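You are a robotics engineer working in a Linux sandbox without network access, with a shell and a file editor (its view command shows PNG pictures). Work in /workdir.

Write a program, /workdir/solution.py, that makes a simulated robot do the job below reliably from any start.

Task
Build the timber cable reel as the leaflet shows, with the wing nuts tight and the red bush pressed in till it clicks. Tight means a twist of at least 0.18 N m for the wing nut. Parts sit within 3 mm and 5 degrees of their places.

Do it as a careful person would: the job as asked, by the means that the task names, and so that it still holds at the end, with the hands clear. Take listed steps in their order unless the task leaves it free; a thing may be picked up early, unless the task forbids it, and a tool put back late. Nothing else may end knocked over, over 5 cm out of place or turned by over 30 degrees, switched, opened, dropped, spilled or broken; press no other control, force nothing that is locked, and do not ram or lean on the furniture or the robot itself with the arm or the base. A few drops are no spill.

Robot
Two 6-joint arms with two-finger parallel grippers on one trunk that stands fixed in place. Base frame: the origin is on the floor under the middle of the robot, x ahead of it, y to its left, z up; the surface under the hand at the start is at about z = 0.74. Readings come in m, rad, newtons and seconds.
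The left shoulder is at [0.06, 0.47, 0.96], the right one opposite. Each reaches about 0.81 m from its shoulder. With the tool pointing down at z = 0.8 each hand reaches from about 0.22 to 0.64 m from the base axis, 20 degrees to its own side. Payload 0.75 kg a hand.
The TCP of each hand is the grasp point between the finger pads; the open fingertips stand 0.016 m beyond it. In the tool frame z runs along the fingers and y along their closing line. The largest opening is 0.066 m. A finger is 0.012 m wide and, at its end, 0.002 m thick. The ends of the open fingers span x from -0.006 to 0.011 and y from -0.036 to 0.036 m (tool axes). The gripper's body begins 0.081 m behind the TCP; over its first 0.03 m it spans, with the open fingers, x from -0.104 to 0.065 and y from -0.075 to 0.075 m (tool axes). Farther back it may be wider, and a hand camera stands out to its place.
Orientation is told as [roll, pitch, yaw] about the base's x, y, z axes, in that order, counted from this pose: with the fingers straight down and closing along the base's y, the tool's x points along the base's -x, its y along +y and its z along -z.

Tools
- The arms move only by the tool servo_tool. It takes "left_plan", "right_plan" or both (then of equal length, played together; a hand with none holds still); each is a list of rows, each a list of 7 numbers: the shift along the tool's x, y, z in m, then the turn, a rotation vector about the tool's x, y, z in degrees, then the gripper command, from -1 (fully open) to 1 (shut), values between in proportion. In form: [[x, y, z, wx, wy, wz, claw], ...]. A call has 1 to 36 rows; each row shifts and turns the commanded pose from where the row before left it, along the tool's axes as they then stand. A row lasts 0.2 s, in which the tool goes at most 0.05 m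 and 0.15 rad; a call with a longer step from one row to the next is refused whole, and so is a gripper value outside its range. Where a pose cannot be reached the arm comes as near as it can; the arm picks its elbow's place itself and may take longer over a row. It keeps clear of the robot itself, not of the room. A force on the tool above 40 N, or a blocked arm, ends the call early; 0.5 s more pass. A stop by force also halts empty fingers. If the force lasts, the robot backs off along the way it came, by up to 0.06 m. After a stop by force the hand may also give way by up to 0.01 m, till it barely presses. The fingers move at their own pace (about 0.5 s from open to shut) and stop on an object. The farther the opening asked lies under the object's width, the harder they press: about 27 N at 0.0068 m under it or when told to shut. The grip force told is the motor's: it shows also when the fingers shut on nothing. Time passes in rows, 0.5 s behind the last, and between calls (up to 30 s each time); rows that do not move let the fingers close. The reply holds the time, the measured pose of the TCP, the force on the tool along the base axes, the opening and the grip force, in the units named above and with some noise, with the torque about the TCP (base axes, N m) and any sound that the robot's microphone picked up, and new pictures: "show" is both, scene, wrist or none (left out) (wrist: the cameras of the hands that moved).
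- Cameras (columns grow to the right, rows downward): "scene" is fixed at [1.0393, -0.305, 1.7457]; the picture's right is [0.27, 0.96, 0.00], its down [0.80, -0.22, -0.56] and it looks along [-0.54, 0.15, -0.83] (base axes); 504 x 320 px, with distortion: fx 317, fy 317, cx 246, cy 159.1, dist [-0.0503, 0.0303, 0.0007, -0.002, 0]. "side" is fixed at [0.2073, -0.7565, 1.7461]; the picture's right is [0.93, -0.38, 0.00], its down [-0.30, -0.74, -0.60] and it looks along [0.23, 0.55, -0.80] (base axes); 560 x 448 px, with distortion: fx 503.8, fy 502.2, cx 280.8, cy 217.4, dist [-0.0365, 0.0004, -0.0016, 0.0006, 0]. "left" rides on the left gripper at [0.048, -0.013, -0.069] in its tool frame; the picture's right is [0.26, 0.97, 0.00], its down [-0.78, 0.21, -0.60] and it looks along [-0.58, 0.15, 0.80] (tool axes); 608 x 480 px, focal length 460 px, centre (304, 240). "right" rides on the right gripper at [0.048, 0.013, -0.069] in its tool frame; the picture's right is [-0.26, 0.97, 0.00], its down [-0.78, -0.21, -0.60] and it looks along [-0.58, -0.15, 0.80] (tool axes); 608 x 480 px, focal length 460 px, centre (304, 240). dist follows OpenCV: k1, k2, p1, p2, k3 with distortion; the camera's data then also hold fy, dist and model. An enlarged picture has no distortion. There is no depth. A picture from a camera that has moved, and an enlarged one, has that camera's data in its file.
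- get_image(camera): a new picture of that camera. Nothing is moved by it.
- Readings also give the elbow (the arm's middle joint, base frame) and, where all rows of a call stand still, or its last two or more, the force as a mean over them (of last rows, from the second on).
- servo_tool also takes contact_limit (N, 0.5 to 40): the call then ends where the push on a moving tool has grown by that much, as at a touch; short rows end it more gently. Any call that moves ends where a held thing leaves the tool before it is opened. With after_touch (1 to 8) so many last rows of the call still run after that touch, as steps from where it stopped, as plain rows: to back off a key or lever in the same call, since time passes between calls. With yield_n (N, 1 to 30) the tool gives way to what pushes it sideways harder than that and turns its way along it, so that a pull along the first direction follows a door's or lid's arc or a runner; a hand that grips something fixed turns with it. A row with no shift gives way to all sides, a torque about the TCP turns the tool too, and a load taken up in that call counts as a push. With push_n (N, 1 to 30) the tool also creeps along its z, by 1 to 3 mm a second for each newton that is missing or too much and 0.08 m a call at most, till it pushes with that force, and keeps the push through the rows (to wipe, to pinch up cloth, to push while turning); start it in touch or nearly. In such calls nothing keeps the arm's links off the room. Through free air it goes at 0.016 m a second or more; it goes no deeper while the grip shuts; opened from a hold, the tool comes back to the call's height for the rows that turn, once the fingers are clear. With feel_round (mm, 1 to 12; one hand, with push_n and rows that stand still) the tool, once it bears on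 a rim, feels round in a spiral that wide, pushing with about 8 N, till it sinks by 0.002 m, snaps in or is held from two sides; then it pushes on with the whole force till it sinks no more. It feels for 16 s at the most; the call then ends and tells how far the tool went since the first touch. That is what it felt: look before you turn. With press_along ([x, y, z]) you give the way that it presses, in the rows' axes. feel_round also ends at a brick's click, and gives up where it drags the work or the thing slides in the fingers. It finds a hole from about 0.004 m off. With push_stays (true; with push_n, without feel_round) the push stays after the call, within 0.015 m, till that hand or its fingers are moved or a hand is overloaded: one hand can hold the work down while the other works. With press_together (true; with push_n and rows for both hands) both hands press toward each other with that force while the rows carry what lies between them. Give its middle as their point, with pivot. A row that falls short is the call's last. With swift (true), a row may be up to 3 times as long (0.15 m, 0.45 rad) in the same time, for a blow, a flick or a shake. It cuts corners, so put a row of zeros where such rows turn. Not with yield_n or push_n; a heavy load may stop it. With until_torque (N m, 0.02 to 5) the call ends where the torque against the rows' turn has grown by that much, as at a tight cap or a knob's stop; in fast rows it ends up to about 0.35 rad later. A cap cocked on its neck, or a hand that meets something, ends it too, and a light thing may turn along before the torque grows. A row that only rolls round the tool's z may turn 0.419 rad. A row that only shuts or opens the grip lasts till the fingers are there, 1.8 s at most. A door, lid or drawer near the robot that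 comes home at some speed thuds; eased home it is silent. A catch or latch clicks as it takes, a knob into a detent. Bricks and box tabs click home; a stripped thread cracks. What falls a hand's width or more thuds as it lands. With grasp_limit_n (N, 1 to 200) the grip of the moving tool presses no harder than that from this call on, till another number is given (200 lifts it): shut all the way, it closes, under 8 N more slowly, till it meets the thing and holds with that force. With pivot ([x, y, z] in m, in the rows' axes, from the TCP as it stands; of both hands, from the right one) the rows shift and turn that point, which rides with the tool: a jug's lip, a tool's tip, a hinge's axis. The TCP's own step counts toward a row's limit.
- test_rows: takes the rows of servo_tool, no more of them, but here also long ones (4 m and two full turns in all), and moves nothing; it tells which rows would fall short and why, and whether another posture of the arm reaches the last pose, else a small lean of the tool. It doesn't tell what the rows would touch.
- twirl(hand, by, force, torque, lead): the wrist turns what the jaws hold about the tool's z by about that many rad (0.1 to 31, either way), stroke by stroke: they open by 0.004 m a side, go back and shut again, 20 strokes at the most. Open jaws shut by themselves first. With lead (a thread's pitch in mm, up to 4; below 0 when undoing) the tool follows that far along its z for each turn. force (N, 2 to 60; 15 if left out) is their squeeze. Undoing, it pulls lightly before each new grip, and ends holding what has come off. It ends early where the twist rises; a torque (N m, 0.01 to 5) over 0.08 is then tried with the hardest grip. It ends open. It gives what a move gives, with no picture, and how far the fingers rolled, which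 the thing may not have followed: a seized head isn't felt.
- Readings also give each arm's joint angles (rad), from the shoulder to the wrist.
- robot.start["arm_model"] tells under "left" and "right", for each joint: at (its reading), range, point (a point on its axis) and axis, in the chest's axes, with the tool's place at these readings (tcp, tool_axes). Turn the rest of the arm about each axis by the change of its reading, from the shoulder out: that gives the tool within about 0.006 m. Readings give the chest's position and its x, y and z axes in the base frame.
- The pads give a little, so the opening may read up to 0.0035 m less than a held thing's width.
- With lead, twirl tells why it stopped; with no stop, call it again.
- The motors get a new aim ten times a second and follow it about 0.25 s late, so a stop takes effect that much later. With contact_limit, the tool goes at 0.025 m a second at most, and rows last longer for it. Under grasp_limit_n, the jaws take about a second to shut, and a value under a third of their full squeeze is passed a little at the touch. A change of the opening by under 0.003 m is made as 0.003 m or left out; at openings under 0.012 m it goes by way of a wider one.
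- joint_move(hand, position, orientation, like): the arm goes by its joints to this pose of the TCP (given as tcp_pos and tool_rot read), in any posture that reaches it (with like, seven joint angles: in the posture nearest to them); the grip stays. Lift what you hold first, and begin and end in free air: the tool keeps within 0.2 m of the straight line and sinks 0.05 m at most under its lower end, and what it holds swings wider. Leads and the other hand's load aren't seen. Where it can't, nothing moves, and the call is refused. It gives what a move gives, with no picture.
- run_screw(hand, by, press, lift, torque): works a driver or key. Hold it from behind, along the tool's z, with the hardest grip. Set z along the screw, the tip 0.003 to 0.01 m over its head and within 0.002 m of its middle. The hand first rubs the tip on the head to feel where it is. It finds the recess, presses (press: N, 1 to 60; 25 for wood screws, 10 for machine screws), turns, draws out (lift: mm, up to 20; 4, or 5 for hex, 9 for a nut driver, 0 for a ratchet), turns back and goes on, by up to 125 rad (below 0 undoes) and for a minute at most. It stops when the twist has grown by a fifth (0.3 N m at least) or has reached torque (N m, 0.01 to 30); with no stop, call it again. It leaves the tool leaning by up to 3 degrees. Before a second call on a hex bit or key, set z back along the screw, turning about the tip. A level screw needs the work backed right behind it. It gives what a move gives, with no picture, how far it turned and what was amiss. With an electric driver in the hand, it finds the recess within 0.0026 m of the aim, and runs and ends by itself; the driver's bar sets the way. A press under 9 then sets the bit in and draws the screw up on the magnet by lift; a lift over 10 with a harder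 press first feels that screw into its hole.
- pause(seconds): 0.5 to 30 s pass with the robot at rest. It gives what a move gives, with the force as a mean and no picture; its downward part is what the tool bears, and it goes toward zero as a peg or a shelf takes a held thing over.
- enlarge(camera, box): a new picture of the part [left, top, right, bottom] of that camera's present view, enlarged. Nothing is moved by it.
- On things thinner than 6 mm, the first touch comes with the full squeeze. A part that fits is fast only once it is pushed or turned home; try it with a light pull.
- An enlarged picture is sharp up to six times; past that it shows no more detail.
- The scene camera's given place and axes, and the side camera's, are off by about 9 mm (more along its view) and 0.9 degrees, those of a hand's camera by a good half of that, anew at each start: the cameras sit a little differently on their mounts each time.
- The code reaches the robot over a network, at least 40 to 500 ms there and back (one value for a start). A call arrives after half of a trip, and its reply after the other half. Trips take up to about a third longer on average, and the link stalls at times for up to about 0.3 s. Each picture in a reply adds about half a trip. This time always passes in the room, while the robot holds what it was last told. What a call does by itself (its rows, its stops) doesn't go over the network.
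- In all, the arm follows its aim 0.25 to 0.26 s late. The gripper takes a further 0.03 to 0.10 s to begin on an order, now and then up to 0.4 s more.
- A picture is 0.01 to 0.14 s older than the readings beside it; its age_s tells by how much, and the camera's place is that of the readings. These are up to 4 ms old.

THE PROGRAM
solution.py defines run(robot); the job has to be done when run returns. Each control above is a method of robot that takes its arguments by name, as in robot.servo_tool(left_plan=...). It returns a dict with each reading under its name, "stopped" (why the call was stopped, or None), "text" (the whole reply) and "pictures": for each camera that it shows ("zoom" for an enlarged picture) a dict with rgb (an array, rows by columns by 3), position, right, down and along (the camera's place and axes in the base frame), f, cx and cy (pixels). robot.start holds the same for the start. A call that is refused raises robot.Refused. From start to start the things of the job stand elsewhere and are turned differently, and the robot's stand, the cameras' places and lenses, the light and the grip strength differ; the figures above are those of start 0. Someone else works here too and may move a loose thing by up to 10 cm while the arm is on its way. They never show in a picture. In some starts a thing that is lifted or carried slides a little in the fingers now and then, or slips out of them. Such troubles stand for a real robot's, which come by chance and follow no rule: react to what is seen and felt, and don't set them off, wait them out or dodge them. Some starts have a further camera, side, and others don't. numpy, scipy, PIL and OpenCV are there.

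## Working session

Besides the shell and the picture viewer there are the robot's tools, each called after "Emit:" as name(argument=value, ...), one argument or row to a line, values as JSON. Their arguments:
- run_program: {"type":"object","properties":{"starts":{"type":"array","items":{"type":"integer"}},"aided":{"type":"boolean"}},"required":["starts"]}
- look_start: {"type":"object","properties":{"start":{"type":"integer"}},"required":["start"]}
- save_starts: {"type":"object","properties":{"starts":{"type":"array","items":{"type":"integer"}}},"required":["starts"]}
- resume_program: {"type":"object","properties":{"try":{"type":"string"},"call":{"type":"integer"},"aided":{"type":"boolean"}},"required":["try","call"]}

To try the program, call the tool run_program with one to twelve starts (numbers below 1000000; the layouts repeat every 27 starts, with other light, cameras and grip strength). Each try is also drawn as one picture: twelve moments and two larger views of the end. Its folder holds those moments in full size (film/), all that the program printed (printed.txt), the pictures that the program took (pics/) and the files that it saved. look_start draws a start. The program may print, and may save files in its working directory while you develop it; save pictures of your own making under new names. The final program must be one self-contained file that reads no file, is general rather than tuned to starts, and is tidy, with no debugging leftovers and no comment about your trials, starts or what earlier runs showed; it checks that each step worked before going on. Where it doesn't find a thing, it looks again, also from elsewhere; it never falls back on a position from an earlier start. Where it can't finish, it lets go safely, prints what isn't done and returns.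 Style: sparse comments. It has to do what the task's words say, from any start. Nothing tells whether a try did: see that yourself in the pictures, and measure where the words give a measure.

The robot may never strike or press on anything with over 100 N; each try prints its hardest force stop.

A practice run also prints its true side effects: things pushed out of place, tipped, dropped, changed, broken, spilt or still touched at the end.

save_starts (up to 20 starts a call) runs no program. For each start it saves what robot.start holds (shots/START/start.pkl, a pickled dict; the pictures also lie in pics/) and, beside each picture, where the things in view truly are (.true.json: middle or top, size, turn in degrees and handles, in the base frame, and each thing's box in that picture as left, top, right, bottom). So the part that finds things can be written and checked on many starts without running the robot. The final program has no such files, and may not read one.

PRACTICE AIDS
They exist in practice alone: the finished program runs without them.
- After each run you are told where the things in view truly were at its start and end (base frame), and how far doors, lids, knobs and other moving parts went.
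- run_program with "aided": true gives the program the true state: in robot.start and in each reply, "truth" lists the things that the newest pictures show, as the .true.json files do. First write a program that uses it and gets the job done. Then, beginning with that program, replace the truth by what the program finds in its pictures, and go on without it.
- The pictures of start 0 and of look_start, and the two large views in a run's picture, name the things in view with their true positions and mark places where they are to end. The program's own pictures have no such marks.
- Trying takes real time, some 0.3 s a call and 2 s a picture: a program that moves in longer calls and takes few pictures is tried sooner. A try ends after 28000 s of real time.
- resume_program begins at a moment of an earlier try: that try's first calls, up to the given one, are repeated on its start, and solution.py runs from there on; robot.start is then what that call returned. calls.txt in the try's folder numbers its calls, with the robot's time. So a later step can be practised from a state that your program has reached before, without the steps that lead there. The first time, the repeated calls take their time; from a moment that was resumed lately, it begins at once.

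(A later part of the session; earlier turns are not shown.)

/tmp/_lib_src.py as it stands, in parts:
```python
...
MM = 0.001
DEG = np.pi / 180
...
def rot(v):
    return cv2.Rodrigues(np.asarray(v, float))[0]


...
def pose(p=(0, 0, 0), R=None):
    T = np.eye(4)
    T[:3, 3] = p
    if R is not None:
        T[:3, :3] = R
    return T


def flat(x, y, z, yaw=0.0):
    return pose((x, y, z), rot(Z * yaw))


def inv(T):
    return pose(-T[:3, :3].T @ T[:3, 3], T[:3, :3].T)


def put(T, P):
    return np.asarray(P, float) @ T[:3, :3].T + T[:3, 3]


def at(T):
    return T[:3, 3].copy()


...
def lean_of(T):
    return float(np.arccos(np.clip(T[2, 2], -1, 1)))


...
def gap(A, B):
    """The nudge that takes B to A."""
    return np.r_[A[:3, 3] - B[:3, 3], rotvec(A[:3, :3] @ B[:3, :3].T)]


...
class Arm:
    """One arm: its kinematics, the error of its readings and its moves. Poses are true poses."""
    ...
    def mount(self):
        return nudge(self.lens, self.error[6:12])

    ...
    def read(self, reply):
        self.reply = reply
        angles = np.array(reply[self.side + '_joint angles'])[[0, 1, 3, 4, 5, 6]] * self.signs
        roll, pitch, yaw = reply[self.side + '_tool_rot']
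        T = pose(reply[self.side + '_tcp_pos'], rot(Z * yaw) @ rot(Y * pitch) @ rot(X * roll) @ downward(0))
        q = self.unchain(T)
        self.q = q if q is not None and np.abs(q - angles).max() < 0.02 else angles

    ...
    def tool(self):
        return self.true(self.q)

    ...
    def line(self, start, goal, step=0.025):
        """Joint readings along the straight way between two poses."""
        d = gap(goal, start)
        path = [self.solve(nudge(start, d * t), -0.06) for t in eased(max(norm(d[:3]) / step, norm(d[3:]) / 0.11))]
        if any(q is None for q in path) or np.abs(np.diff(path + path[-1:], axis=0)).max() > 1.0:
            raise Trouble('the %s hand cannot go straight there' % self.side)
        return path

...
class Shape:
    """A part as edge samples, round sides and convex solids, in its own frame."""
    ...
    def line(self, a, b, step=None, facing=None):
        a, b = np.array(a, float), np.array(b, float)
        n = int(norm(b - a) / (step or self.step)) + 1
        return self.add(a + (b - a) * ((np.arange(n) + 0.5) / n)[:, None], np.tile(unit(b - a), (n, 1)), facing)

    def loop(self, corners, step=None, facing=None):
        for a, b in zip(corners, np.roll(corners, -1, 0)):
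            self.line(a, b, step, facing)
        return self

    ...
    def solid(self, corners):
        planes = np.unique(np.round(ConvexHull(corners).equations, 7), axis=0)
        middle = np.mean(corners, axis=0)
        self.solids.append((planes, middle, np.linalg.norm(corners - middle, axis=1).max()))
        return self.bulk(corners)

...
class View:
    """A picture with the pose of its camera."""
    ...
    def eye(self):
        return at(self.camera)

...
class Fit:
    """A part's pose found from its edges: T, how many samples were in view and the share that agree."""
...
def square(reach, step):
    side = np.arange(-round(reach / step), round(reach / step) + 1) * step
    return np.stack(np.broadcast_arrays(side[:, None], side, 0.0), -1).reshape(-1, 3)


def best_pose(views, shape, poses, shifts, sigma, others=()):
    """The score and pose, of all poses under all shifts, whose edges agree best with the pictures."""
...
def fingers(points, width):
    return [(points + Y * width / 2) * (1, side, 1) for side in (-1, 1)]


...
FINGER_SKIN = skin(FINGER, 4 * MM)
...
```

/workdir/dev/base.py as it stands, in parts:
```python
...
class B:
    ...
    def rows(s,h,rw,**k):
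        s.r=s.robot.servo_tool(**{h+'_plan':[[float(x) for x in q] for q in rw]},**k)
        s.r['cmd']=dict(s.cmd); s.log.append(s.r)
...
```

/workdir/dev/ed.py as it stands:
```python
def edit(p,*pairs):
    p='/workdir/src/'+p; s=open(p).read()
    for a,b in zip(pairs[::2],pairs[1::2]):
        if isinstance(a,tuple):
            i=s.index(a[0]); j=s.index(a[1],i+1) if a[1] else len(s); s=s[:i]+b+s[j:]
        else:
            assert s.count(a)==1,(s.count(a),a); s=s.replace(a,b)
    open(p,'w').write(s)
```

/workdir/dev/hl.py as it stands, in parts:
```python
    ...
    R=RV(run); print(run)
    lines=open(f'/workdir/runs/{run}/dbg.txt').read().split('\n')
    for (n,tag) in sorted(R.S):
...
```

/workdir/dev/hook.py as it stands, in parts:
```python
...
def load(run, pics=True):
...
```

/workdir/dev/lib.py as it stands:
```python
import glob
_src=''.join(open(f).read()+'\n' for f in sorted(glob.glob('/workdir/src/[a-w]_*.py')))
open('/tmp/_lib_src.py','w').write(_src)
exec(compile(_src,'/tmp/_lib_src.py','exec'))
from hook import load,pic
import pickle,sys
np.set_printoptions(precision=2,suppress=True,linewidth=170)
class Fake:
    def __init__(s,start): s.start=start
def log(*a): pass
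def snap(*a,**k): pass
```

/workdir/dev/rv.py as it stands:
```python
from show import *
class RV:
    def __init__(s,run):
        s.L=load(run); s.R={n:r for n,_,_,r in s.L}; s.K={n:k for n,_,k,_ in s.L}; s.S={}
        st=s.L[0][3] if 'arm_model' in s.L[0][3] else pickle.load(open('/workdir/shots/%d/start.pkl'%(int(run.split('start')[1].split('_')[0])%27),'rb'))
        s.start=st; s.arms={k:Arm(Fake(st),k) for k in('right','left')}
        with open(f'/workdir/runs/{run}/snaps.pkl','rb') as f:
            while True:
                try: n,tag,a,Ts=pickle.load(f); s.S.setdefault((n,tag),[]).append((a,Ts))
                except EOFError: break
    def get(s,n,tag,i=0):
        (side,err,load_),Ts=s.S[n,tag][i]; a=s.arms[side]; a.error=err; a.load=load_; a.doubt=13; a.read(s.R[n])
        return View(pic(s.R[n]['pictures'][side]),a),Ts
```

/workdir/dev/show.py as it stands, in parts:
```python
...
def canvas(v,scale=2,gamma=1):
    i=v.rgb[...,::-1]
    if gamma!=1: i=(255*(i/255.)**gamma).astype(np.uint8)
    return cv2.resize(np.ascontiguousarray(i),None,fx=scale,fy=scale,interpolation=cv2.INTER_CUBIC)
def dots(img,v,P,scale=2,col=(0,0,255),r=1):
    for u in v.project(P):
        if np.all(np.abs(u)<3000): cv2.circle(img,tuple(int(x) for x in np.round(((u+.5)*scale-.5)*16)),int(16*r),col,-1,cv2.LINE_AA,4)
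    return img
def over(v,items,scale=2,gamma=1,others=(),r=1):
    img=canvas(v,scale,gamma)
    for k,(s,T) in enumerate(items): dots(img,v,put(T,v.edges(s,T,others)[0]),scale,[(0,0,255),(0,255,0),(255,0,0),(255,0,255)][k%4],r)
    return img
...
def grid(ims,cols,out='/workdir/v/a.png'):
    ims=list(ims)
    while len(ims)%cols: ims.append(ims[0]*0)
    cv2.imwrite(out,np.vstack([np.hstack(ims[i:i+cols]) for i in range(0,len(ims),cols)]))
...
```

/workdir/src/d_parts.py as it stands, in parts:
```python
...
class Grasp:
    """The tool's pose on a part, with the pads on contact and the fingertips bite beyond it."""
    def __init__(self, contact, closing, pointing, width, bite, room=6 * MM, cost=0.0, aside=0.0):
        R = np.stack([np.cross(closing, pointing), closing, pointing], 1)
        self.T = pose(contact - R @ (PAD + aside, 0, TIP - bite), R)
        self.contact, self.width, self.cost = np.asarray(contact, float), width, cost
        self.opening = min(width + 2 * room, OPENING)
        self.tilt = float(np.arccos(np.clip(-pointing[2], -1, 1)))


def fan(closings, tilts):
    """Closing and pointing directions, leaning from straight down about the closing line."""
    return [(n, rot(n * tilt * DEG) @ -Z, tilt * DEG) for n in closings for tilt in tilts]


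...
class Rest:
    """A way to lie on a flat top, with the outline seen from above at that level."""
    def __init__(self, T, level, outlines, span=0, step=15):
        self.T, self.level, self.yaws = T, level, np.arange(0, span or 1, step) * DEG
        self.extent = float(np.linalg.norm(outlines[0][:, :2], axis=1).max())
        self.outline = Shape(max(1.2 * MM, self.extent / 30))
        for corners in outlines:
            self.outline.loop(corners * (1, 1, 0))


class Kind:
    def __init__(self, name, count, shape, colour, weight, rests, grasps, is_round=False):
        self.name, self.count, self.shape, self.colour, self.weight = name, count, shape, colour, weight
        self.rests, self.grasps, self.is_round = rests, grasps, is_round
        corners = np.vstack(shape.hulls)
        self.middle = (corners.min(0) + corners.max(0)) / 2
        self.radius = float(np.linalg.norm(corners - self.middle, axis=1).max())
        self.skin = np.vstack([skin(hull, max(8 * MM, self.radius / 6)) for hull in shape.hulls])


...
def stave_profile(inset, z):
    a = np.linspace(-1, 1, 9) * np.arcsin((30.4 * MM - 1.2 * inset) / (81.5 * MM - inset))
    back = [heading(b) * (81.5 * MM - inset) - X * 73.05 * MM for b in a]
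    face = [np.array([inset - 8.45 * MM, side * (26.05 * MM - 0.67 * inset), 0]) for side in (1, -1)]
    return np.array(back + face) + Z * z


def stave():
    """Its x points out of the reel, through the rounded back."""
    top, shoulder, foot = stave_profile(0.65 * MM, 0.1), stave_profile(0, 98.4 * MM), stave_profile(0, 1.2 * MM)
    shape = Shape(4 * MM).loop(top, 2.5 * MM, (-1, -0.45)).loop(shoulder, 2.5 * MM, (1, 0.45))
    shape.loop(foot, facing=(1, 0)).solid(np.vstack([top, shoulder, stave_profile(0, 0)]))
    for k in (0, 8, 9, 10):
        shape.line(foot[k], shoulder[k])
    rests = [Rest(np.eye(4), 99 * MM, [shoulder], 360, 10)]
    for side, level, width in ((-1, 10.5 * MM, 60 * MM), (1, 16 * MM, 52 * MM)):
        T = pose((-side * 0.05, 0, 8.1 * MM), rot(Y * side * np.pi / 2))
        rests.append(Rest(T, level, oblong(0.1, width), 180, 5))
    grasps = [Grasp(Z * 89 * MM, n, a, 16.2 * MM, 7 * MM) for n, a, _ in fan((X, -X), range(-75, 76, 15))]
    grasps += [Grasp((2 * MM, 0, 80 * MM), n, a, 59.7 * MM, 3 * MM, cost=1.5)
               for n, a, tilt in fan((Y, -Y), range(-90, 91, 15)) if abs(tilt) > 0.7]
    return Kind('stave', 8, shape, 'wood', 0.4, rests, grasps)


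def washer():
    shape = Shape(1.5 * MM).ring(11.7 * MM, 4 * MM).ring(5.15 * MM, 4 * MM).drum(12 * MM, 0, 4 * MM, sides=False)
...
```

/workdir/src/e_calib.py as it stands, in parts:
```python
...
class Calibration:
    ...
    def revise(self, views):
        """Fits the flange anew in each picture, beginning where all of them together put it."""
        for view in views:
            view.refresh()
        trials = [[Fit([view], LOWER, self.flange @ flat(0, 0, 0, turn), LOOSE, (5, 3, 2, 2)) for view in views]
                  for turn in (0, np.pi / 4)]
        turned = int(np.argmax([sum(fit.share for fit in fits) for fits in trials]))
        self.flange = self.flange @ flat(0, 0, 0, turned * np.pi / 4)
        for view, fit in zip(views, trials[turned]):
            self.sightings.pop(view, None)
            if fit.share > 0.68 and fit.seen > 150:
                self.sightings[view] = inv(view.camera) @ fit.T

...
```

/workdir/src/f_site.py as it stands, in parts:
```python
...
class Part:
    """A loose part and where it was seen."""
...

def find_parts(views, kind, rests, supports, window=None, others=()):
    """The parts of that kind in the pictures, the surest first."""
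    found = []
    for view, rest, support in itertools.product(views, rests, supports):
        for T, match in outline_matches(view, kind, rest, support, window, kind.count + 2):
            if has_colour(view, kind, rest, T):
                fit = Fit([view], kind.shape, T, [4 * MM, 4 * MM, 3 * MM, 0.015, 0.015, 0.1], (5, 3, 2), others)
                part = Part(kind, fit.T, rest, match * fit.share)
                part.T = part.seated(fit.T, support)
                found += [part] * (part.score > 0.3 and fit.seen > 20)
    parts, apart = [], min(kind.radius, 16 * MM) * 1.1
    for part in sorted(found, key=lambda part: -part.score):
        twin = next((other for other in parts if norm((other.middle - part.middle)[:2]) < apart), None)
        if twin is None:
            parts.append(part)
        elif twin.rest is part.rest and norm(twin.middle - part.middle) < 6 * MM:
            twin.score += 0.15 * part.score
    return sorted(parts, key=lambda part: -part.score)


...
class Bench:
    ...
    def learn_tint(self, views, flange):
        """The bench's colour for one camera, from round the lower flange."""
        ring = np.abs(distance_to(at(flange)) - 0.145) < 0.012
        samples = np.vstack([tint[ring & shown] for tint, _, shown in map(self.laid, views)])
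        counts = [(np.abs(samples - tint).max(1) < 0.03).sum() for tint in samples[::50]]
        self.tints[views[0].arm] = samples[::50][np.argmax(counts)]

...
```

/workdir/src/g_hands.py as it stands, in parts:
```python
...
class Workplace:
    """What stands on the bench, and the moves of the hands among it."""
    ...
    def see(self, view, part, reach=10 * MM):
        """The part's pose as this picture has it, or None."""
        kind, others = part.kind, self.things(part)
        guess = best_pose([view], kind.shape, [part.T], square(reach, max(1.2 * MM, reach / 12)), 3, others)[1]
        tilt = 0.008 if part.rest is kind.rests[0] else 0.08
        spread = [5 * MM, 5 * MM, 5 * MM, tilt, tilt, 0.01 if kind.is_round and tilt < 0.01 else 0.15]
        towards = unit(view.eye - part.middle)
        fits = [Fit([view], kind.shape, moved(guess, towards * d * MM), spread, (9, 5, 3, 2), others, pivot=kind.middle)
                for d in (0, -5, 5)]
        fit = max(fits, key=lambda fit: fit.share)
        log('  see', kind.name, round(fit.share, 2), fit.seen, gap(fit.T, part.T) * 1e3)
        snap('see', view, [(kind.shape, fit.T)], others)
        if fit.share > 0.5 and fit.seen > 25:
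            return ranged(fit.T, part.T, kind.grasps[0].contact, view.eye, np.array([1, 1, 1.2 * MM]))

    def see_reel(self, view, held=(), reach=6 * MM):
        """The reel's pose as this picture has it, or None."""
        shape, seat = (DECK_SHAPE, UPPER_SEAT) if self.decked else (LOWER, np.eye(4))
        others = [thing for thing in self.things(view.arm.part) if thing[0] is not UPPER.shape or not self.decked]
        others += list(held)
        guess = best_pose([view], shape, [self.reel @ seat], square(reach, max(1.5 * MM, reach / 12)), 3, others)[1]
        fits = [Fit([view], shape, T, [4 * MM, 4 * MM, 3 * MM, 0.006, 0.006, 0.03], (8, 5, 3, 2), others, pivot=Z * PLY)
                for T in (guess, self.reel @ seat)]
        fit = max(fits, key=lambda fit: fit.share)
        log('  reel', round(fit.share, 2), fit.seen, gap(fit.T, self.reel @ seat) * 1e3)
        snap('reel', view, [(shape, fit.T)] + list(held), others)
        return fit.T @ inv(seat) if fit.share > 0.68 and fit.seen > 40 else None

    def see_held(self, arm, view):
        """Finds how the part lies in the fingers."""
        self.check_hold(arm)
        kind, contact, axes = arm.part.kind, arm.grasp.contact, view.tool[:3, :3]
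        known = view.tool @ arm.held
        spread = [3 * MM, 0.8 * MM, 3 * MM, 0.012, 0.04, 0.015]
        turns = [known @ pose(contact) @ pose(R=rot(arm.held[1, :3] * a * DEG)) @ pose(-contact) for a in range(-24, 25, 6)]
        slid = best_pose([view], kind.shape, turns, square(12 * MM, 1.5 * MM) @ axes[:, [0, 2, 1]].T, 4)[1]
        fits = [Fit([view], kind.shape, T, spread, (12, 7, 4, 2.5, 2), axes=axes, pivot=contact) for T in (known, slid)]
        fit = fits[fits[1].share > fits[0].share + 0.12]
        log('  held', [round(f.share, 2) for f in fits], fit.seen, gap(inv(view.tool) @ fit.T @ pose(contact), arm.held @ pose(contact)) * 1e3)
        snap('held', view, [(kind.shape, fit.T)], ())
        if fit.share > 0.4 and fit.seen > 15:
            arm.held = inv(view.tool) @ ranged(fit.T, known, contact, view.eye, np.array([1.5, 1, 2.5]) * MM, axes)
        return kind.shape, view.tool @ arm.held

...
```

View /workdir/v/a.png

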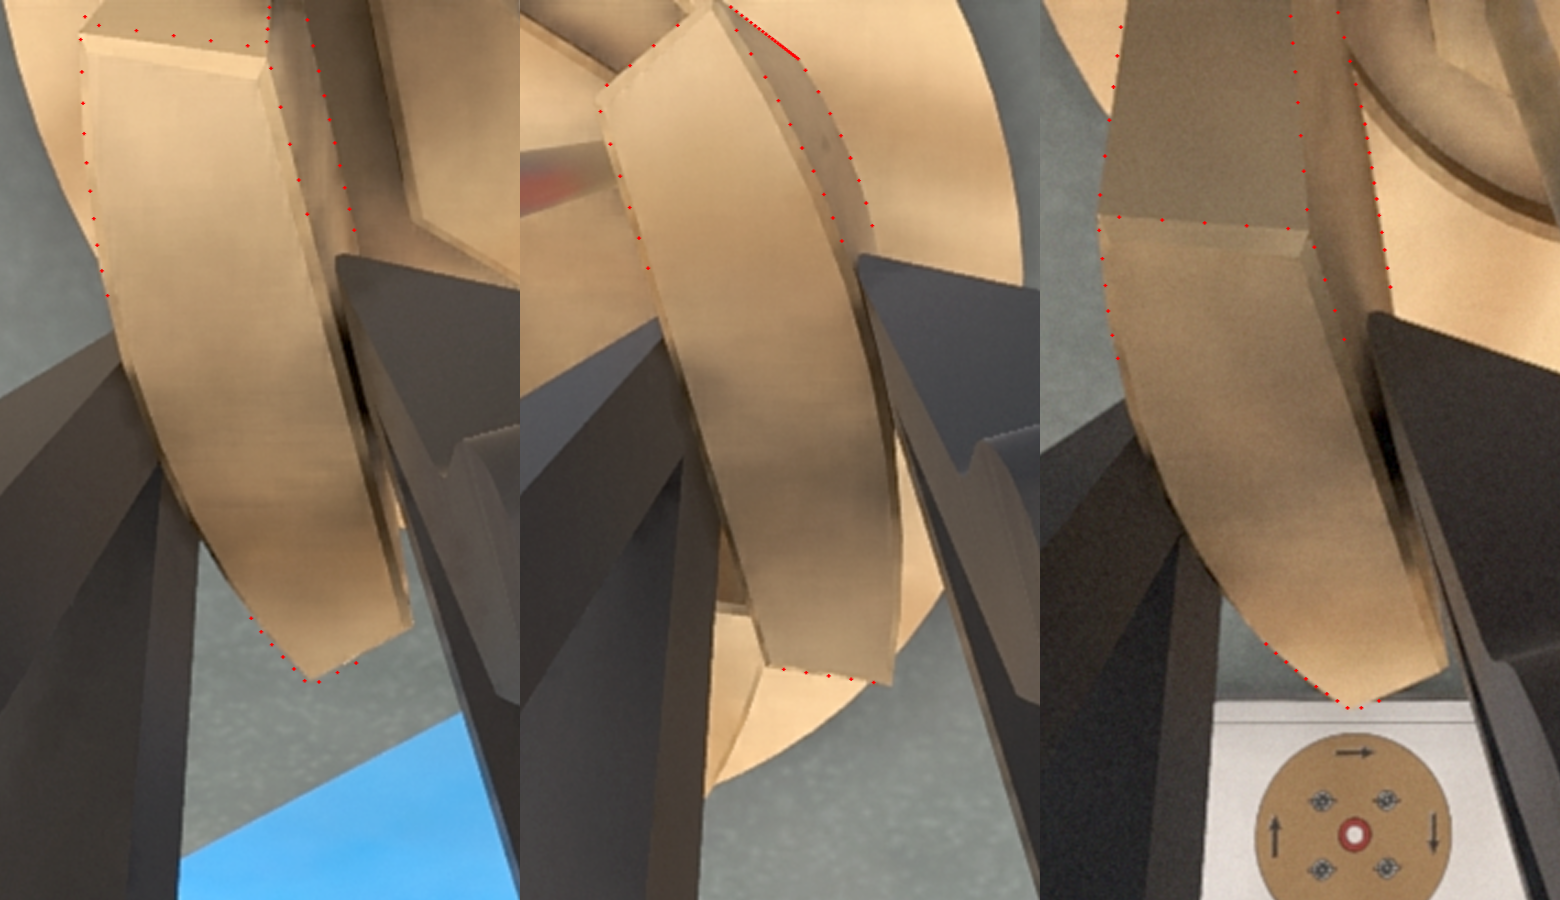

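```bash
cd /workdir/dev; cat > e1.py <<'E'
from ed import edit
edit('d_parts.py',
"""    def __init__(self, name, count, shape, colour, weight, rests, grasps, is_round=False):
        self.name, self.count, self.shape, self.colour, self.weight = name, count, shape, colour, weight
        self.rests, self.grasps, self.is_round = rests, grasps, is_round
""","""    def __init__(self, name, count, shape, colour, weight, rests, grasps, is_round=False, close_up=None):
        self.name, self.count, self.shape, self.colour, self.weight = name, count, shape, colour, weight
        self.rests, self.grasps, self.is_round, self.close_up = rests, grasps, is_round, close_up or shape
""",
("    shape = Shape(4 * MM).loop(top, 2.5","    rests = [Rest(np.eye(4), 99"),
"""    shape = Shape(4 * MM).loop(top, 2.5 * MM, (-1, -0.45)).loop(shoulder, 2.5 * MM, (1, 0.45))
    close_up = Shape(2 * MM).loop(top, 1.5 * MM).loop(shoulder, 1.2 * MM, (1, 0.45))
    for version in (shape, close_up):
        version.loop(foot, facing=(1, 0)).solid(np.vstack([top, shoulder, stave_profile(0, 0)]))
        for k in (0, 8, 9, 10):
            version.line(foot[k], shoulder[k])
""",
"""    grasps = [Grasp(Z * 89 * MM, n, a, 16.2 * MM, 7 * MM) for n, a, _ in fan((X, -X), range(-75, 76, 15))]
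""","""    # Leaning forward, the hand's camera sees the stave's foot.
    grasps = [Grasp(Z * 89 * MM, n, a, 16.2 * MM, 7 * MM, cost=0.7 * (tilt <= 0))
              for n, a, tilt in fan((X, -X), range(-75, 76, 15))]
""",
"0.4, rests, grasps)\n\n\ndef washer","0.4, rests, grasps, close_up=close_up)\n\n\ndef washer")
edit('f_site.py',
"def find_parts(","""def turned_to_fit(view, kind, T, others):
    \"\"\"The upper flange's outline does not tell its turn; its holes and arrows do.\"\"\"
    if kind is not UPPER:
        return T
    turns = [T @ flat(0, 0, 0, a) for a in np.arange(-44, 45, 2) * DEG]
    return best_pose([view], kind.shape, turns, square(2 * MM, 2 * MM), 2.5, others)[1]


def find_parts(""",
"""                fit = Fit([view], kind.shape, T, [4""","""                T = turned_to_fit(view, kind, T, others)
                fit = Fit([view], kind.shape, T, [4""")
edit('g_hands.py',
"        tilt = 0.008 if","        guess = turned_to_fit(view, kind, guess, others)\n        tilt = 0.008 if",
"fit.share > 0.68 and fit.seen > 40","fit.share > 0.68 and fit.seen > 15",
("        turns = [known @ pose(contact)","        log('  held'"),
"""        shifts, starts = square(12 * MM, 1.5 * MM) @ axes[:, [0, 2, 1]].T, []
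        for a in np.arange(-24, 25, 4) * DEG:
            turned = known @ pose(contact) @ pose(R=rot(arm.held[1, :3] * a)) @ pose(-contact)
            starts.append(best_pose([view], kind.close_up, [turned], shifts, 4))
        starts = [known] + [T for _, T in sorted(starts, key=lambda start: -start[0])[:4]]
        fits = [Fit([view], kind.close_up, T, spread, (12, 7, 4, 2.5, 2), axes=axes, pivot=contact) for T in starts]
        fit = max(fits, key=lambda fit: fit.share + 0.1 * (fit is fits[0]))
""",
"snap('held', view, [(kind.shape, fit.T)], ())","snap('held', view, [(kind.close_up, fit.T)], ())")
E
python3 e1.py; cat > hl2.py <<'E'
from rv import *
import re
import __main__
out=[]
def log(*a): out.append(a)
import lib; lib.log=log
for run in sys.argv[1:]:
    R=RV(run); print(run)
    lines=open(f'/workdir/runs/{run}/dbg.txt').read().split('\n')
    W=Workplace.__new__(Workplace); W.check_hold=lambda a:0; prev=None
    for (n,tag) in sorted(R.S):
        if tag!='held': continue
        v,Ts=R.get(n,tag); r=R.R[n]; arm=v.arm
        if not 0.012<v.width<0.018: continue
        l=[x for x in lines if x.startswith('%d '%n) and 'held' in x][0]
        g=np.array([float(x) for x in l.split('[')[-1].strip(']').split()])*1e-3
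        c=np.array([0,0,.089]); H=inv(v.tool)@Ts[0]@pose(c); H0=pose(at(H)-g[:3],rot(-g[3:])@H[:3,:3])@pose(-c)
        fresh=any(x.startswith('%d '%m) and 'grip' in x for x in lines for m in range(n-4,n))
        arm.held=H0 if fresh or prev is None else prev; arm.grasp=STAVE.grasps[0]; arm.part=Part(STAVE,None,None)
        W.see_held(arm,v); prev=arm.held; T=v.tool@arm.held
        t=max([t for t in r['truth'] if t['name']=='stave'],key=lambda t:t['centre'][2]); f=[t for t in r['truth'] if t['name']=='lower flange']
        rel=None
        if f and (n,'reel') in R.S:
            U=R.S[n,'reel'][0][1][0]; rel=((put(T,(0,0,.05))-at(U))-(np.array(t['centre'])-np.r_[f[0]['centre'][:2],.74]))@T[:3,:3]*1e3
        print(n,arm.side[0],'true',t['tilt'],'fit %.1f'%(lean_of(T)/DEG),'tool %.0f'%(np.arcsin(v.tool[2,0])/DEG),'err',rel if rel is None else rel.round(1),out[-1][1],out[-1][2],out[-1][3].round(0))
E
python3 hl2.py 013_start25 013_start22 | cut -c1-160
```

```text
013_start25
149 l true 1 fit 1.3 tool 0 err None [0.84, 0.84, 0.43, 0.35, 0.36] 145 [-0. -1.  2. 13.  1.  4.]
170 r true 1 fit 1.0 tool 15 err [-0.   0.4  0.4] [0.76, 0.78, 0.74, 0.52, 0.54] 139 [-1.  0. -1.  1. -8. -1.]
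188 l true 1 fit 0.5 tool -0 err None [0.81, 0.81, 0.57, 0.83, 0.3] 139 [ -0.  -0.   2. -16.   5.  -4.]
209 r true 2 fit 1.8 tool -1 err [ 1.1 -0.1  0.4] [0.57, 0.61, 0.5, 0.6, 0.54] 122 [  0.  -0.  -2. -21.  -1.  -4.]
214 r true 3 fit 0.4 tool -2 err [ 0.1 -1.3  0.7] [0.72, 0.57, 0.72, 0.72, 0.61] 121 [-0.  0. -1. 10. 35.  7.]
232 l true 1 fit 1.3 tool -15 err None [0.78, 0.72, 0.61, 0.64, 0.4] 105 [  0.  -1.  -0.  -2.  22. -12.]
245 r true 0 fit 0.7 tool 0 err [ 0.8  0.6 -0.5] [0.63, 0.67, 0.42, 0.63, 0.63] 117 [ 1.  0.  1. 12.  2. -5.]
265 l true 1 fit 0.8 tool -1 err None [0.77, 0.77, 0.43, 0.82, 0.29] 141 [-0. -1.  2. -9.  3.  5.]
281 r true 1 fit 2.4 tool -0 err [ 1.1 -1.8 -0.7] [0.71, 0.4, 0.49, 0.59, 0.48] 117 [ 2. -0. -2. -3. 40.  6.]
288 r true 7 fit 1.5 tool -3 err [ 0.5 -2.5  0.7] [0.62, 0.47, 0.58, 0.59, 0.7] 115 [  1.   0.  -2.   2. -20.  -2.]
295 r true 5 fit 2.9 tool -1 err [ 0.4 -1.9  1. ] [0.63, 0.47, 0.47, 0.58, 0.37] 115 [  1.   0.  -1.   2. -50.  -1.]
303 r true 4 fit 1.6 tool 1 err [ 0.  -1.1  0.9] [0.67, 0.47, 0.5, 0.41, 0.68] 114 [  0.   0.  -1.  -6. -24.   3.]
312 r true 5 fit 1.1 tool 3 err [-0.4 -3.5  1.1] [0.69, 0.72, 0.75, 0.57, 0.54] 108 [  1.   0.  -1. -10.  -7.  -1.]
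320 r true 6 fit 0.3 tool 5 err [-0.3 -4.3  0.6] [0.7, 0.59, 0.61, 0.75, 0.59] 102 [  1.   0.  -1.   6. -16.   1.]
324 r true 3 fit 0.4 tool 7 err None [0.71, 0.62, 0.78, 0.7, 0.52] 105 [ -1.  -0.   1.   1. -40.  -6.]
341 r true 1 fit 0.8 tool 15 err [0.1 0.2 0.8] [0.76, 0.7, 0.54, 0.64, 0.49] 157 [-1. -0. -0.  1.  4.  8.]
360 l true 1 fit 0.6 tool -1 err None [0.8, 0.8, 0.57, 0.8, 0.44] 134 [  0.  -1.   1. -15.   4.   1.]
375 r true 1 fit 0.4 tool 15 err [ 0.6  0.2 -0.5] [0.78, 0.78, 0.78, 0.46, 0.51] 145 [-1.  0.  1.  8.  2.  2.]
398 l true 1 fit 0.8 tool -1 err None [0.8, 0.8, 0.8, 0.37, 0.26] 148 [  0.  -1.   2. -17.   5.   7.]
416 r true 1 fit 2.9 tool 1 err [ 0.7 -1.   0.3] [0.7, 0.7, 0.49, 0.68, 0.45] 118 [ 1. -0. -1.  8. 29.  3.]
425 r true 6 fit 3.6 tool -1 err [ 0.9 -1.4 -0. ] [0.72, 0.68, 0.44, 0.46, 0.42] 129 [  0.   0.  -1.   0. -68.   7.]
434 r true 10 fit 6.5 tool -1 err [ 0.5 -2.4  0.1] [0.63, 0.58, 0.69, 0.49, 0.65] 130 [  1.   0.  -1.   0. -58.  -1.]
441 r true 15 fit 14.8 tool -0 err [ 0.6  0.7 -0.3] [0.56, 0.59, 0.68, 0.49, 0.52] 160 [  -0.   -0.    0.    5. -151.   -4.]
462 l true 2 fit 1.4 tool -0 err None [0.85, 0.85, 0.43, 0.85, 0.33] 140 [ 0. -0.  1. 12.  2.  1.]
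482 r true 0 fit 0.7 tool 14 err [ 1.   0.7 -0.9] [0.75, 0.77, 0.84, 0.84, 0.51] 148 [ 0.  0.  1. -5. -0.  4.]
504 l true 2 fit 1.2 tool -1 err None [0.83, 0.84, 0.38, 0.84, 0.25] 136 [ 0. -1.  1.  1.  3.  7.]
524 r true 1 fit 3.5 tool 1 err [ 1.2 -1.1  0.1] [0.7, 0.41, 0.48, 0.44, 0.37] 121 [ 1. -0. -2.  8. 48.  2.]
532 r true 4 fit 1.9 tool -2 err [ 1.6 -1.7  0.4] [0.75, 0.51, 0.79, 0.54, 0.75] 124 [  1.   0.  -1.  23. -29.  10.]
013_start22
81 l true 1 fit 1.3 tool 0 err None [0.28, 0.57, 0.52, 0.64, 0.58] 113 [-4. -0. 12. -3. 15.  7.]
101 r true 1 fit 0.6 tool 15 err [ 0.5 -1.2  0.1] [0.58, 0.58, 0.43, 0.38, 0.35] 226 [  1.  -1.  -0.  15. -13.  -9.]
121 l true 1 fit 2.8 tool -0 err None [0.29, 0.62, 0.57, 0.58, 0.51] 87 [  2.  -1.  10.  -6. -56.  38.]
137 r true 0 fit 0.9 tool -15 err [ 0.4 -1.1  0.5] [0.83, 0.83, 0.78, 0.84, 0.56] 136 [ 1. -0. -0.  8. 14. 12.]
156 l true 0 fit 2.0 tool -29 err None [0.05, 0.52, 0.17, 0.41, 0.33] 30 [-11.  -0.  -6.  -2.  19.   1.]
173 r true 1 fit 0.9 tool 15 err [ 0.9 -1.1 -0. ] [0.73, 0.36, 0.43, 0.41, 0.42] 218 [-1. -0.  1. -6.  4.  8.]
194 l true 1 fit 0.6 tool -0 err None [0.3, 0.59, 0.56, 0.48, 0.65] 116 [-4. -0. 12.  0.  5. 12.]
214 r true 1 fit 1.3 tool 16 err [ 0.5 -1.7 -0.1] [0.48, 0.49, 0.43, 0.43, 0.49] 166 [ 1.  1.  1. 10.  1. -1.]
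234 l true 2 fit 1.2 tool -15 err None [0.08, 0.21, 0.23, 0.29, 0.41] 72 [  1.  -1.   7.  11. -14.  10.]
252 r true 0 fit 0.4 tool 15 err [ 0.3 -0.5  0.9] [0.7, 0.4, 0.39, 0.43, 0.42] 214 [-1. -0.  1. -2.  1.  9.]
278 l true 1 fit 3.8 tool -0 err None [0.31, 0.57, 0.58, 0.26, 0.46] 85 [  3.  -1.  10.  -6. -67.  29.]
300 r true 1 fit 1.3 tool 15 err [ 0.6 -2.3  0.6] [0.72, 0.66, 0.43, 0.53, 0.5] 168 [  1.   0.  -0. -18.   2.  -5.]
317 l true 1 fit 1.5 tool -15 err None [0.04, 0.22, 0.55, 0.28, 0.26] 73 [-2. -1.  9.  1. 23. -3.]
336 r true 1 fit 0.8 tool 16 err [-0.2 -1.9  0.1] [0.58, 0.38, 0.6, 0.65, 0.44] 219 [-0. -1.  0. -5.  3. -4.]
359 l true 1 fit 3.7 tool 1 err None [0.26, 0.6, 0.69, 0.64, 0.57] 88 [  6.  -1.  10. -10. -70.  32.]
378 r true 1 fit 0.7 tool 15 err [-0.1 -1.  -1.2] [0.51, 0.52, 0.39, 0.51, 0.48] 165 [ 1.  0.  1. -6. -2. -8.]
```

```bash
cd /workdir/dev; grep -h calibrated ../runs/013_start*/dbg.txt | sed 's/\[[^]]*\]//' | cut -c1-190; cat > t1.py <<'E'
from rv import *
ims=[]
for run,n,tag in (('013_start22',278,'held'),('013_start22',268,'see'),('013_start25',265,'held'),('013_start22',288,'see')):
    R=RV(run); v,Ts=R.get(n,tag); T=Ts[0]
    img=canvas(v,1.3,0.6); print(v.f, v.centre, at(v.arm.lens)*1e3, at(v.arm.mount())*1e3)
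    for P in fingers(FINGER_SKIN,v.width): dots(img,v,put(v.tool,P),1.3,(0,0,255),1)
    ims.append(img)
grid(ims,2)
E
python3 t1.py
```

```text
13 48 calibrated right 9  [ -0.   -2.2   4.2 -11.4  10.5  22.3  -1.8   2.2   3.3   0.3  -6.    0.8   0.1   0.9   1.4  -0.5] [443.4 -89.7 740. ]
29 106 calibrated left 8  [ 16.4  17.7 -18.6 -15.7  62.5 -14.9   5.7   1.7  -1.7 -14.    3.8  -1.1  -1.6  -2.6 -12.2   0.2] [443.2 -89.5 740. ]
13 45 calibrated right 9  [  0.4   5.9  -1.7 -58.4  21.4  -9.2   3.7   0.7  -3.3   6.    7.   -0.5   0.    0.7   2.4   1.1] [ 317.5 -113.4  740. ]
28 101 calibrated left 8  [ -5.3   8.7 -18.9 -11.6 -10.1 -16.    3.   -2.   -0.9  -0.2  -5.   -0.7  -1.1  -5.7  -4.4   5.4] [ 317.3 -113.2  740. ]
13 49 calibrated right 9  [  0.   -0.6   3.2 -59.8  -8.3 -63.9   5.8  -0.4  -3.5  11.9   5.3  -2.3  -0.   -0.3   4.    2.5] [ 502.7 -104.2  740. ]
29 110 calibrated left 6  [-19.4  18.3 -21.9  55.   -9.2  26.4  -9.8  -5.   17.3   2.1  -5.5   2.1  -1.4   3.2 -13.7   2.1] [ 502.5 -103.9  740. ]
34 132 calibrated left 10  [-20.2  15.3 -19.5  56.2  -8.3  23.8 -11.8  -5.2  17.6   2.1  -1.    2.   -2.1   2.8  -8.6   1.5] [ 502.2 -103.6  740. ]
13 51 calibrated right 9  [ -0.    4.9  -7.   -7.3 -35.2 -35.1  -2.8   0.6  -6.4  -1.9  -5.7  -1.8   0.    0.9   2.6   0.4] [514.7  28.4 740. ]
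28 114 calibrated left 8  [ 12.3   9.6 -17.4 -19.2  -6.5 -46.6  -0.3  -1.1   5.9  -6.1 -10.1  -1.9  -1.1   0.4  -5.4  -0.5] [514.4  28.6 740. ]
460.5 [303.5 239.5] [ 47.71 -13.11 -69.23] [ 35.93 -18.31 -51.58]
460.5 [303.5 239.5] [ 47.71 -13.11 -69.23] [ 35.93 -18.31 -51.58]
460.5 [303.5 239.5] [ 47.41 -12.56 -69.5 ] [ 47.11 -13.65 -63.55]
460.5 [303.5 239.5] [ 48.2   13.56 -69.92] [ 53.96  13.12 -73.47]
```

View /workdir/v/a.png

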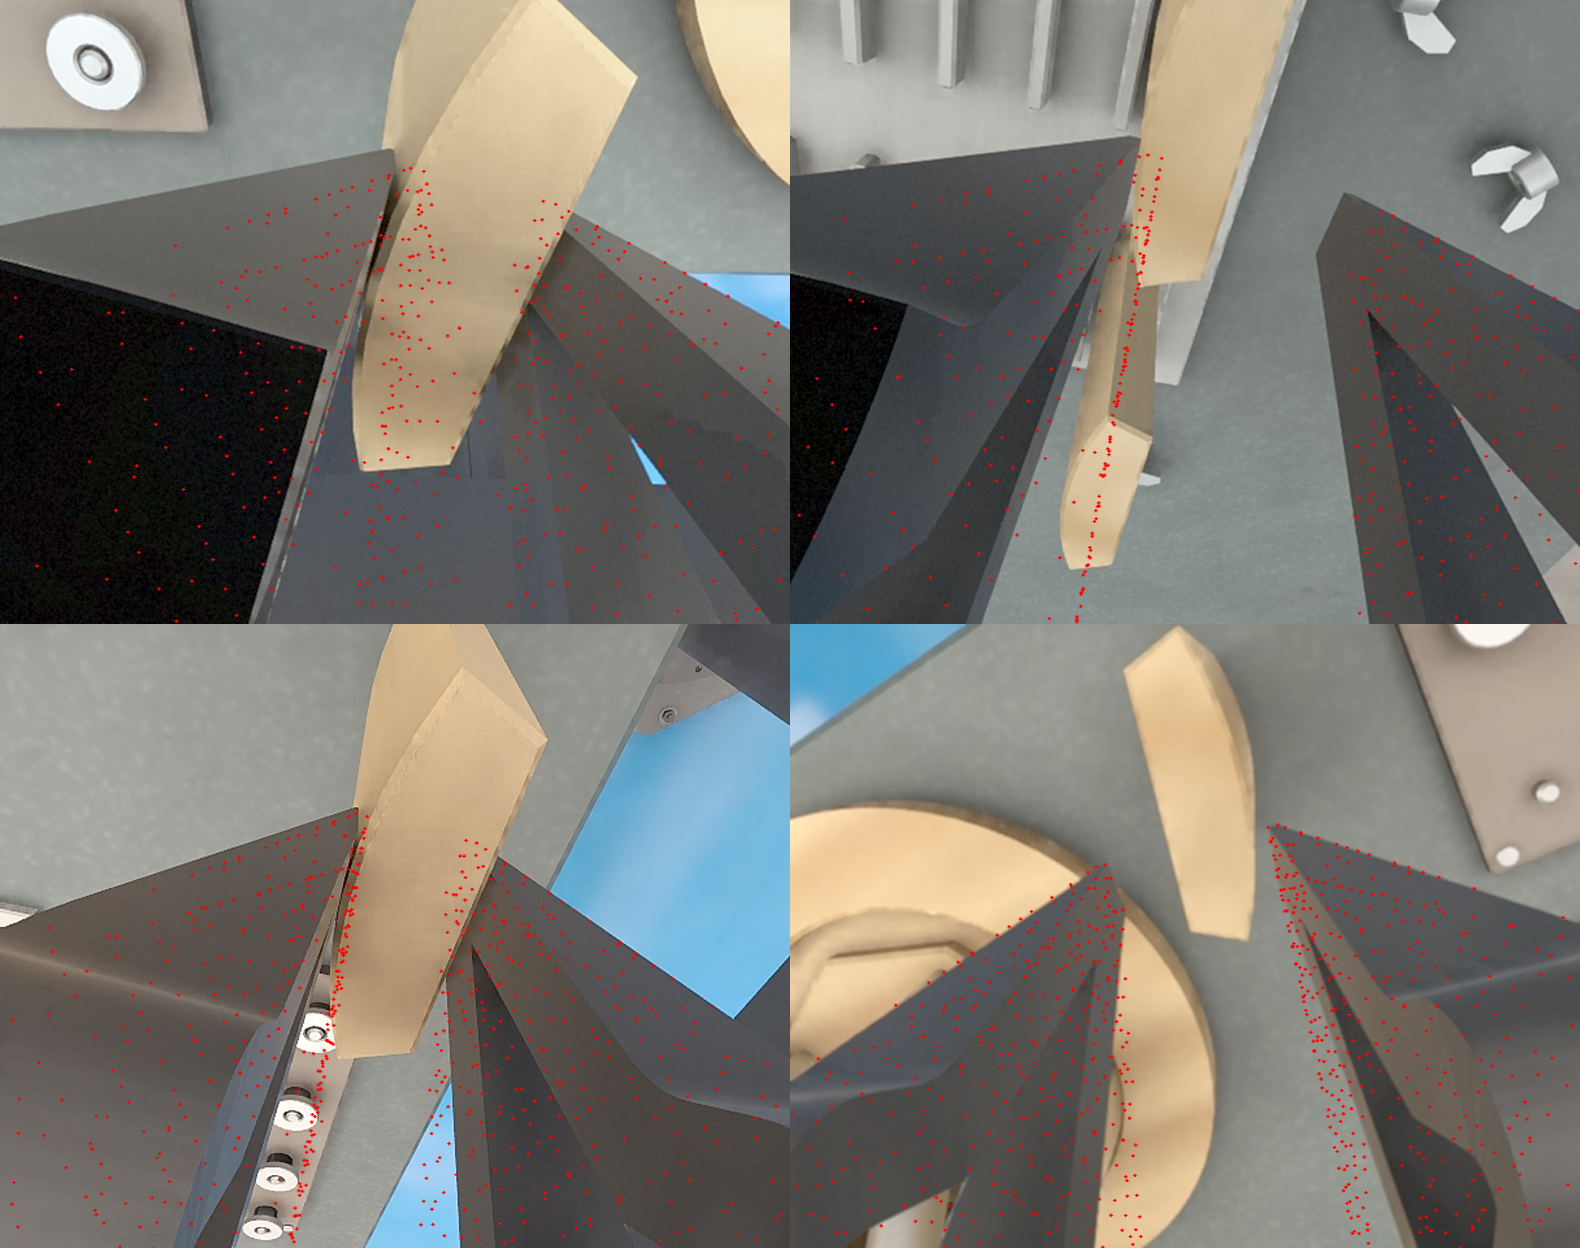

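```bash
cd /workdir/dev; cat > fg.py <<'E'
from show import *
def fshape(p):
    x0,x1,y1,z,a,b,c,d=p
    s=Shape(2*MM)
    for side in(-1,1):
        P=lambda x,y,zz:np.array([x,side*(33+y),zz])*MM
        s.line(P(x1,y1,z),P(x1+a*30,y1+b*30,z-30)); s.line(P(x0,0,z),P(x0+c*30,d*30,z-30)); s.line(P(x0,0,z),P(x1,0,z),1*MM)
    return s
p0=np.array([-0.85,8.7,1.65,15.7,12.3/60.7,26.35/60.7,-31.15/60.7,0])
def handview(arm,rgb):
    v=View(dict(arm.reply['pictures'][arm.side],rgb=rgb),arm); v.camera=arm.lens; v.open=v.inside; return v
def hfit(v,s):
    sh=square(9*MM,.7*MM)@v.camera[:3,:3].T; along=v.camera[:3,2]
    T=best_pose([v],s,[pose(along*d*MM) for d in range(-21,22,3)],sh,3)[1]
    return Fit([v],s,T,[6*MM,6*MM,12*MM,.008,.008,.008],(8,5,3,2,2),axes=v.camera[:3,:3],prior=np.eye(4),pivot=v.eye)
if __name__=='__main__':
    ims=[];S=fshape(p0);rows=[]
    for s in range(30):
        st=pickle.load(open(f'/workdir/shots/{s}/start.pkl','rb'))
        for side in('left','right'):
            arm=Arm(Fake(st),side); v=handview(arm,st['pictures'][side]['rgb']); f=hfit(v,S)
            g=gap(inv(f.T)@arm.lens,arm.lens); rows.append(np.r_[g[:3]@v.camera[:3,:3],g[3:]]*1e3)
            print(s,side[0],round(f.share,2),rows[-1].round(0),end=' | ' if side=='left' else '\n')
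            if s in(22,3,7): ims.append(over(v,[(S,f.T)],1.3,.6)[80:520])
    print(np.mean(rows,0),np.std(rows,0)); grid(ims,2)
E
python3 fg.py
```

```text
0 l 0.66 [ 5. -2. -5. -1.  4. -6.] | 0 r 0.65 [ 2. -1.  3.  2. -5. -0.]
1 l 0.68 [-2.  6.  5. -4. -7.  2.] | 1 r 0.68 [-0. -4. -2.  1. -8.  2.]
2 l 0.56 [-2. -7.  2.  0. -8.  1.] | 2 r 0.71 [ -4.   4. -13.   0.  -2.   8.]
3 l 0.65 [-1. -3. -5. -1.  3. -2.] | 3 r 0.68 [ -4.   3.  -4.  -2. -10.   2.]
4 l 0.65 [ 3.  3.  5.  2. -5. -7.] | 4 r 0.64 [-2.  4. -9. -2. -6.  3.]
5 l 0.68 [-4. -2. -8. -1. -2. -4.] | 5 r 0.63 [ 1. -0.  9. -3.  3.  5.]
6 l 0.68 [ 4. -0. -6. -1. 10.  1.] | 6 r 0.65 [-1. -2. 12. -1. -1.  3.]
7 l 0.49 [-4.  6.  0.  1. -0. -1.] | 7 r 0.63 [-1.  0.  2.  1. -7.  1.]
8 l 0.51 [ -4.  -5. -17.  -2.  -2.   3.] | 8 r 0.66 [  6.   2.  -5.   6.   5. -10.]
9 l 0.61 [-1. -3. 11.  3. -1. -2.] | 9 r 0.61 [-5. -0.  3.  0.  2.  0.]
10 l 0.67 [ 0.  2. -9. -2. -6. -0.] | 10 r 0.64 [-2. -1.  3. -1. -2.  1.]
11 l 0.68 [ 4.  5. -6. -0.  2. -1.] | 11 r 0.67 [-2.  2. -6. -2. -0.  5.]
12 l 0.67 [-3.  0. -5.  3.  5. -5.] | 12 r 0.62 [ 6. -5.  3.  1.  3. -3.]
13 l 0.66 [ -0.  -0.   0.  -1. -12.   5.] | 13 r 0.65 [-0. -0. -1. -1. -5.  6.]
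14 l 0.7 [ -3.  -2. -10.   4.  -1.  -6.] | 14 r 0.57 [-6.  3. -0. -2. -8.  0.]
15 l 0.69 [-1. -4. -6.  4. -1. -4.] | 15 r 0.68 [ 1. -0. -3.  0.  1.  4.]
16 l 0.68 [ 3.  2.  3. -0. -0. -2.] | 16 r 0.64 [ 2. -3.  4. -1.  4. -2.]
17 l 0.68 [-2.  4.  4.  0. -1. -7.] | 17 r 0.68 [-5.  0. -8.  4.  8. -0.]
18 l 0.65 [ -5.   2.   7.   7.   5. -14.] | 18 r 0.62 [-6. -4.  3. -1.  7.  0.]
19 l 0.68 [-0.  4.  2. -3.  3. -1.] | 19 r 0.69 [ 4.  3. -8.  0. -3.  1.]
20 l 0.66 [-2. -1. -5. -0. -3. -4.] | 20 r 0.67 [-1. -1. -6. -3.  4.  6.]
21 l 0.63 [ 1.  4. 10.  4. -3. -7.] | 21 r 0.5 [  2.   1. -13.  -1.  -1.  -1.]
22 l 0.58 [-6.  2. 13.  3. -3. -8.] | 22 r 0.65 [-3. -2. -7.  6.  3. -8.]
23 l 0.64 [ 1.  1. -3.  2. -4. -7.] | 23 r 0.64 [ 5.  2. -3. -2. -5.  2.]
24 l 0.64 [ 4. -1. -6. -3. -6.  5.] | 24 r 0.6 [-2.  1. 16. -4.  2.  7.]
25 l 0.52 [  5.   6. -20.  -5.  -3.   2.] | 25 r 0.66 [ 1.  6. -4. -2. -8.  1.]
26 l 0.7 [ 2. -5. -3. -0.  2. -6.] | 26 r 0.71 [-3.  3. -5.  1.  7.  3.]
27 l 0.71 [ 2.  6. -7.  5.  7. -2.] | 27 r 0.64 [ 8.  1.  3. -0.  1. -6.]
28 l 0.52 [ -1.   1. -20.   0.   7.  -2.] | 28 r 0.64 [ 5. -3. -0. -3.  2.  3.]
29 l 0.49 [-2. -1. 12.  1. -2. -0.] | 29 r 0.64 [-3. -1. -9. -3. -7. -0.]
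[-0.32  0.4  -1.84  0.04 -0.84 -0.82] [3.37 3.11 7.66 2.64 4.85 4.49]
```

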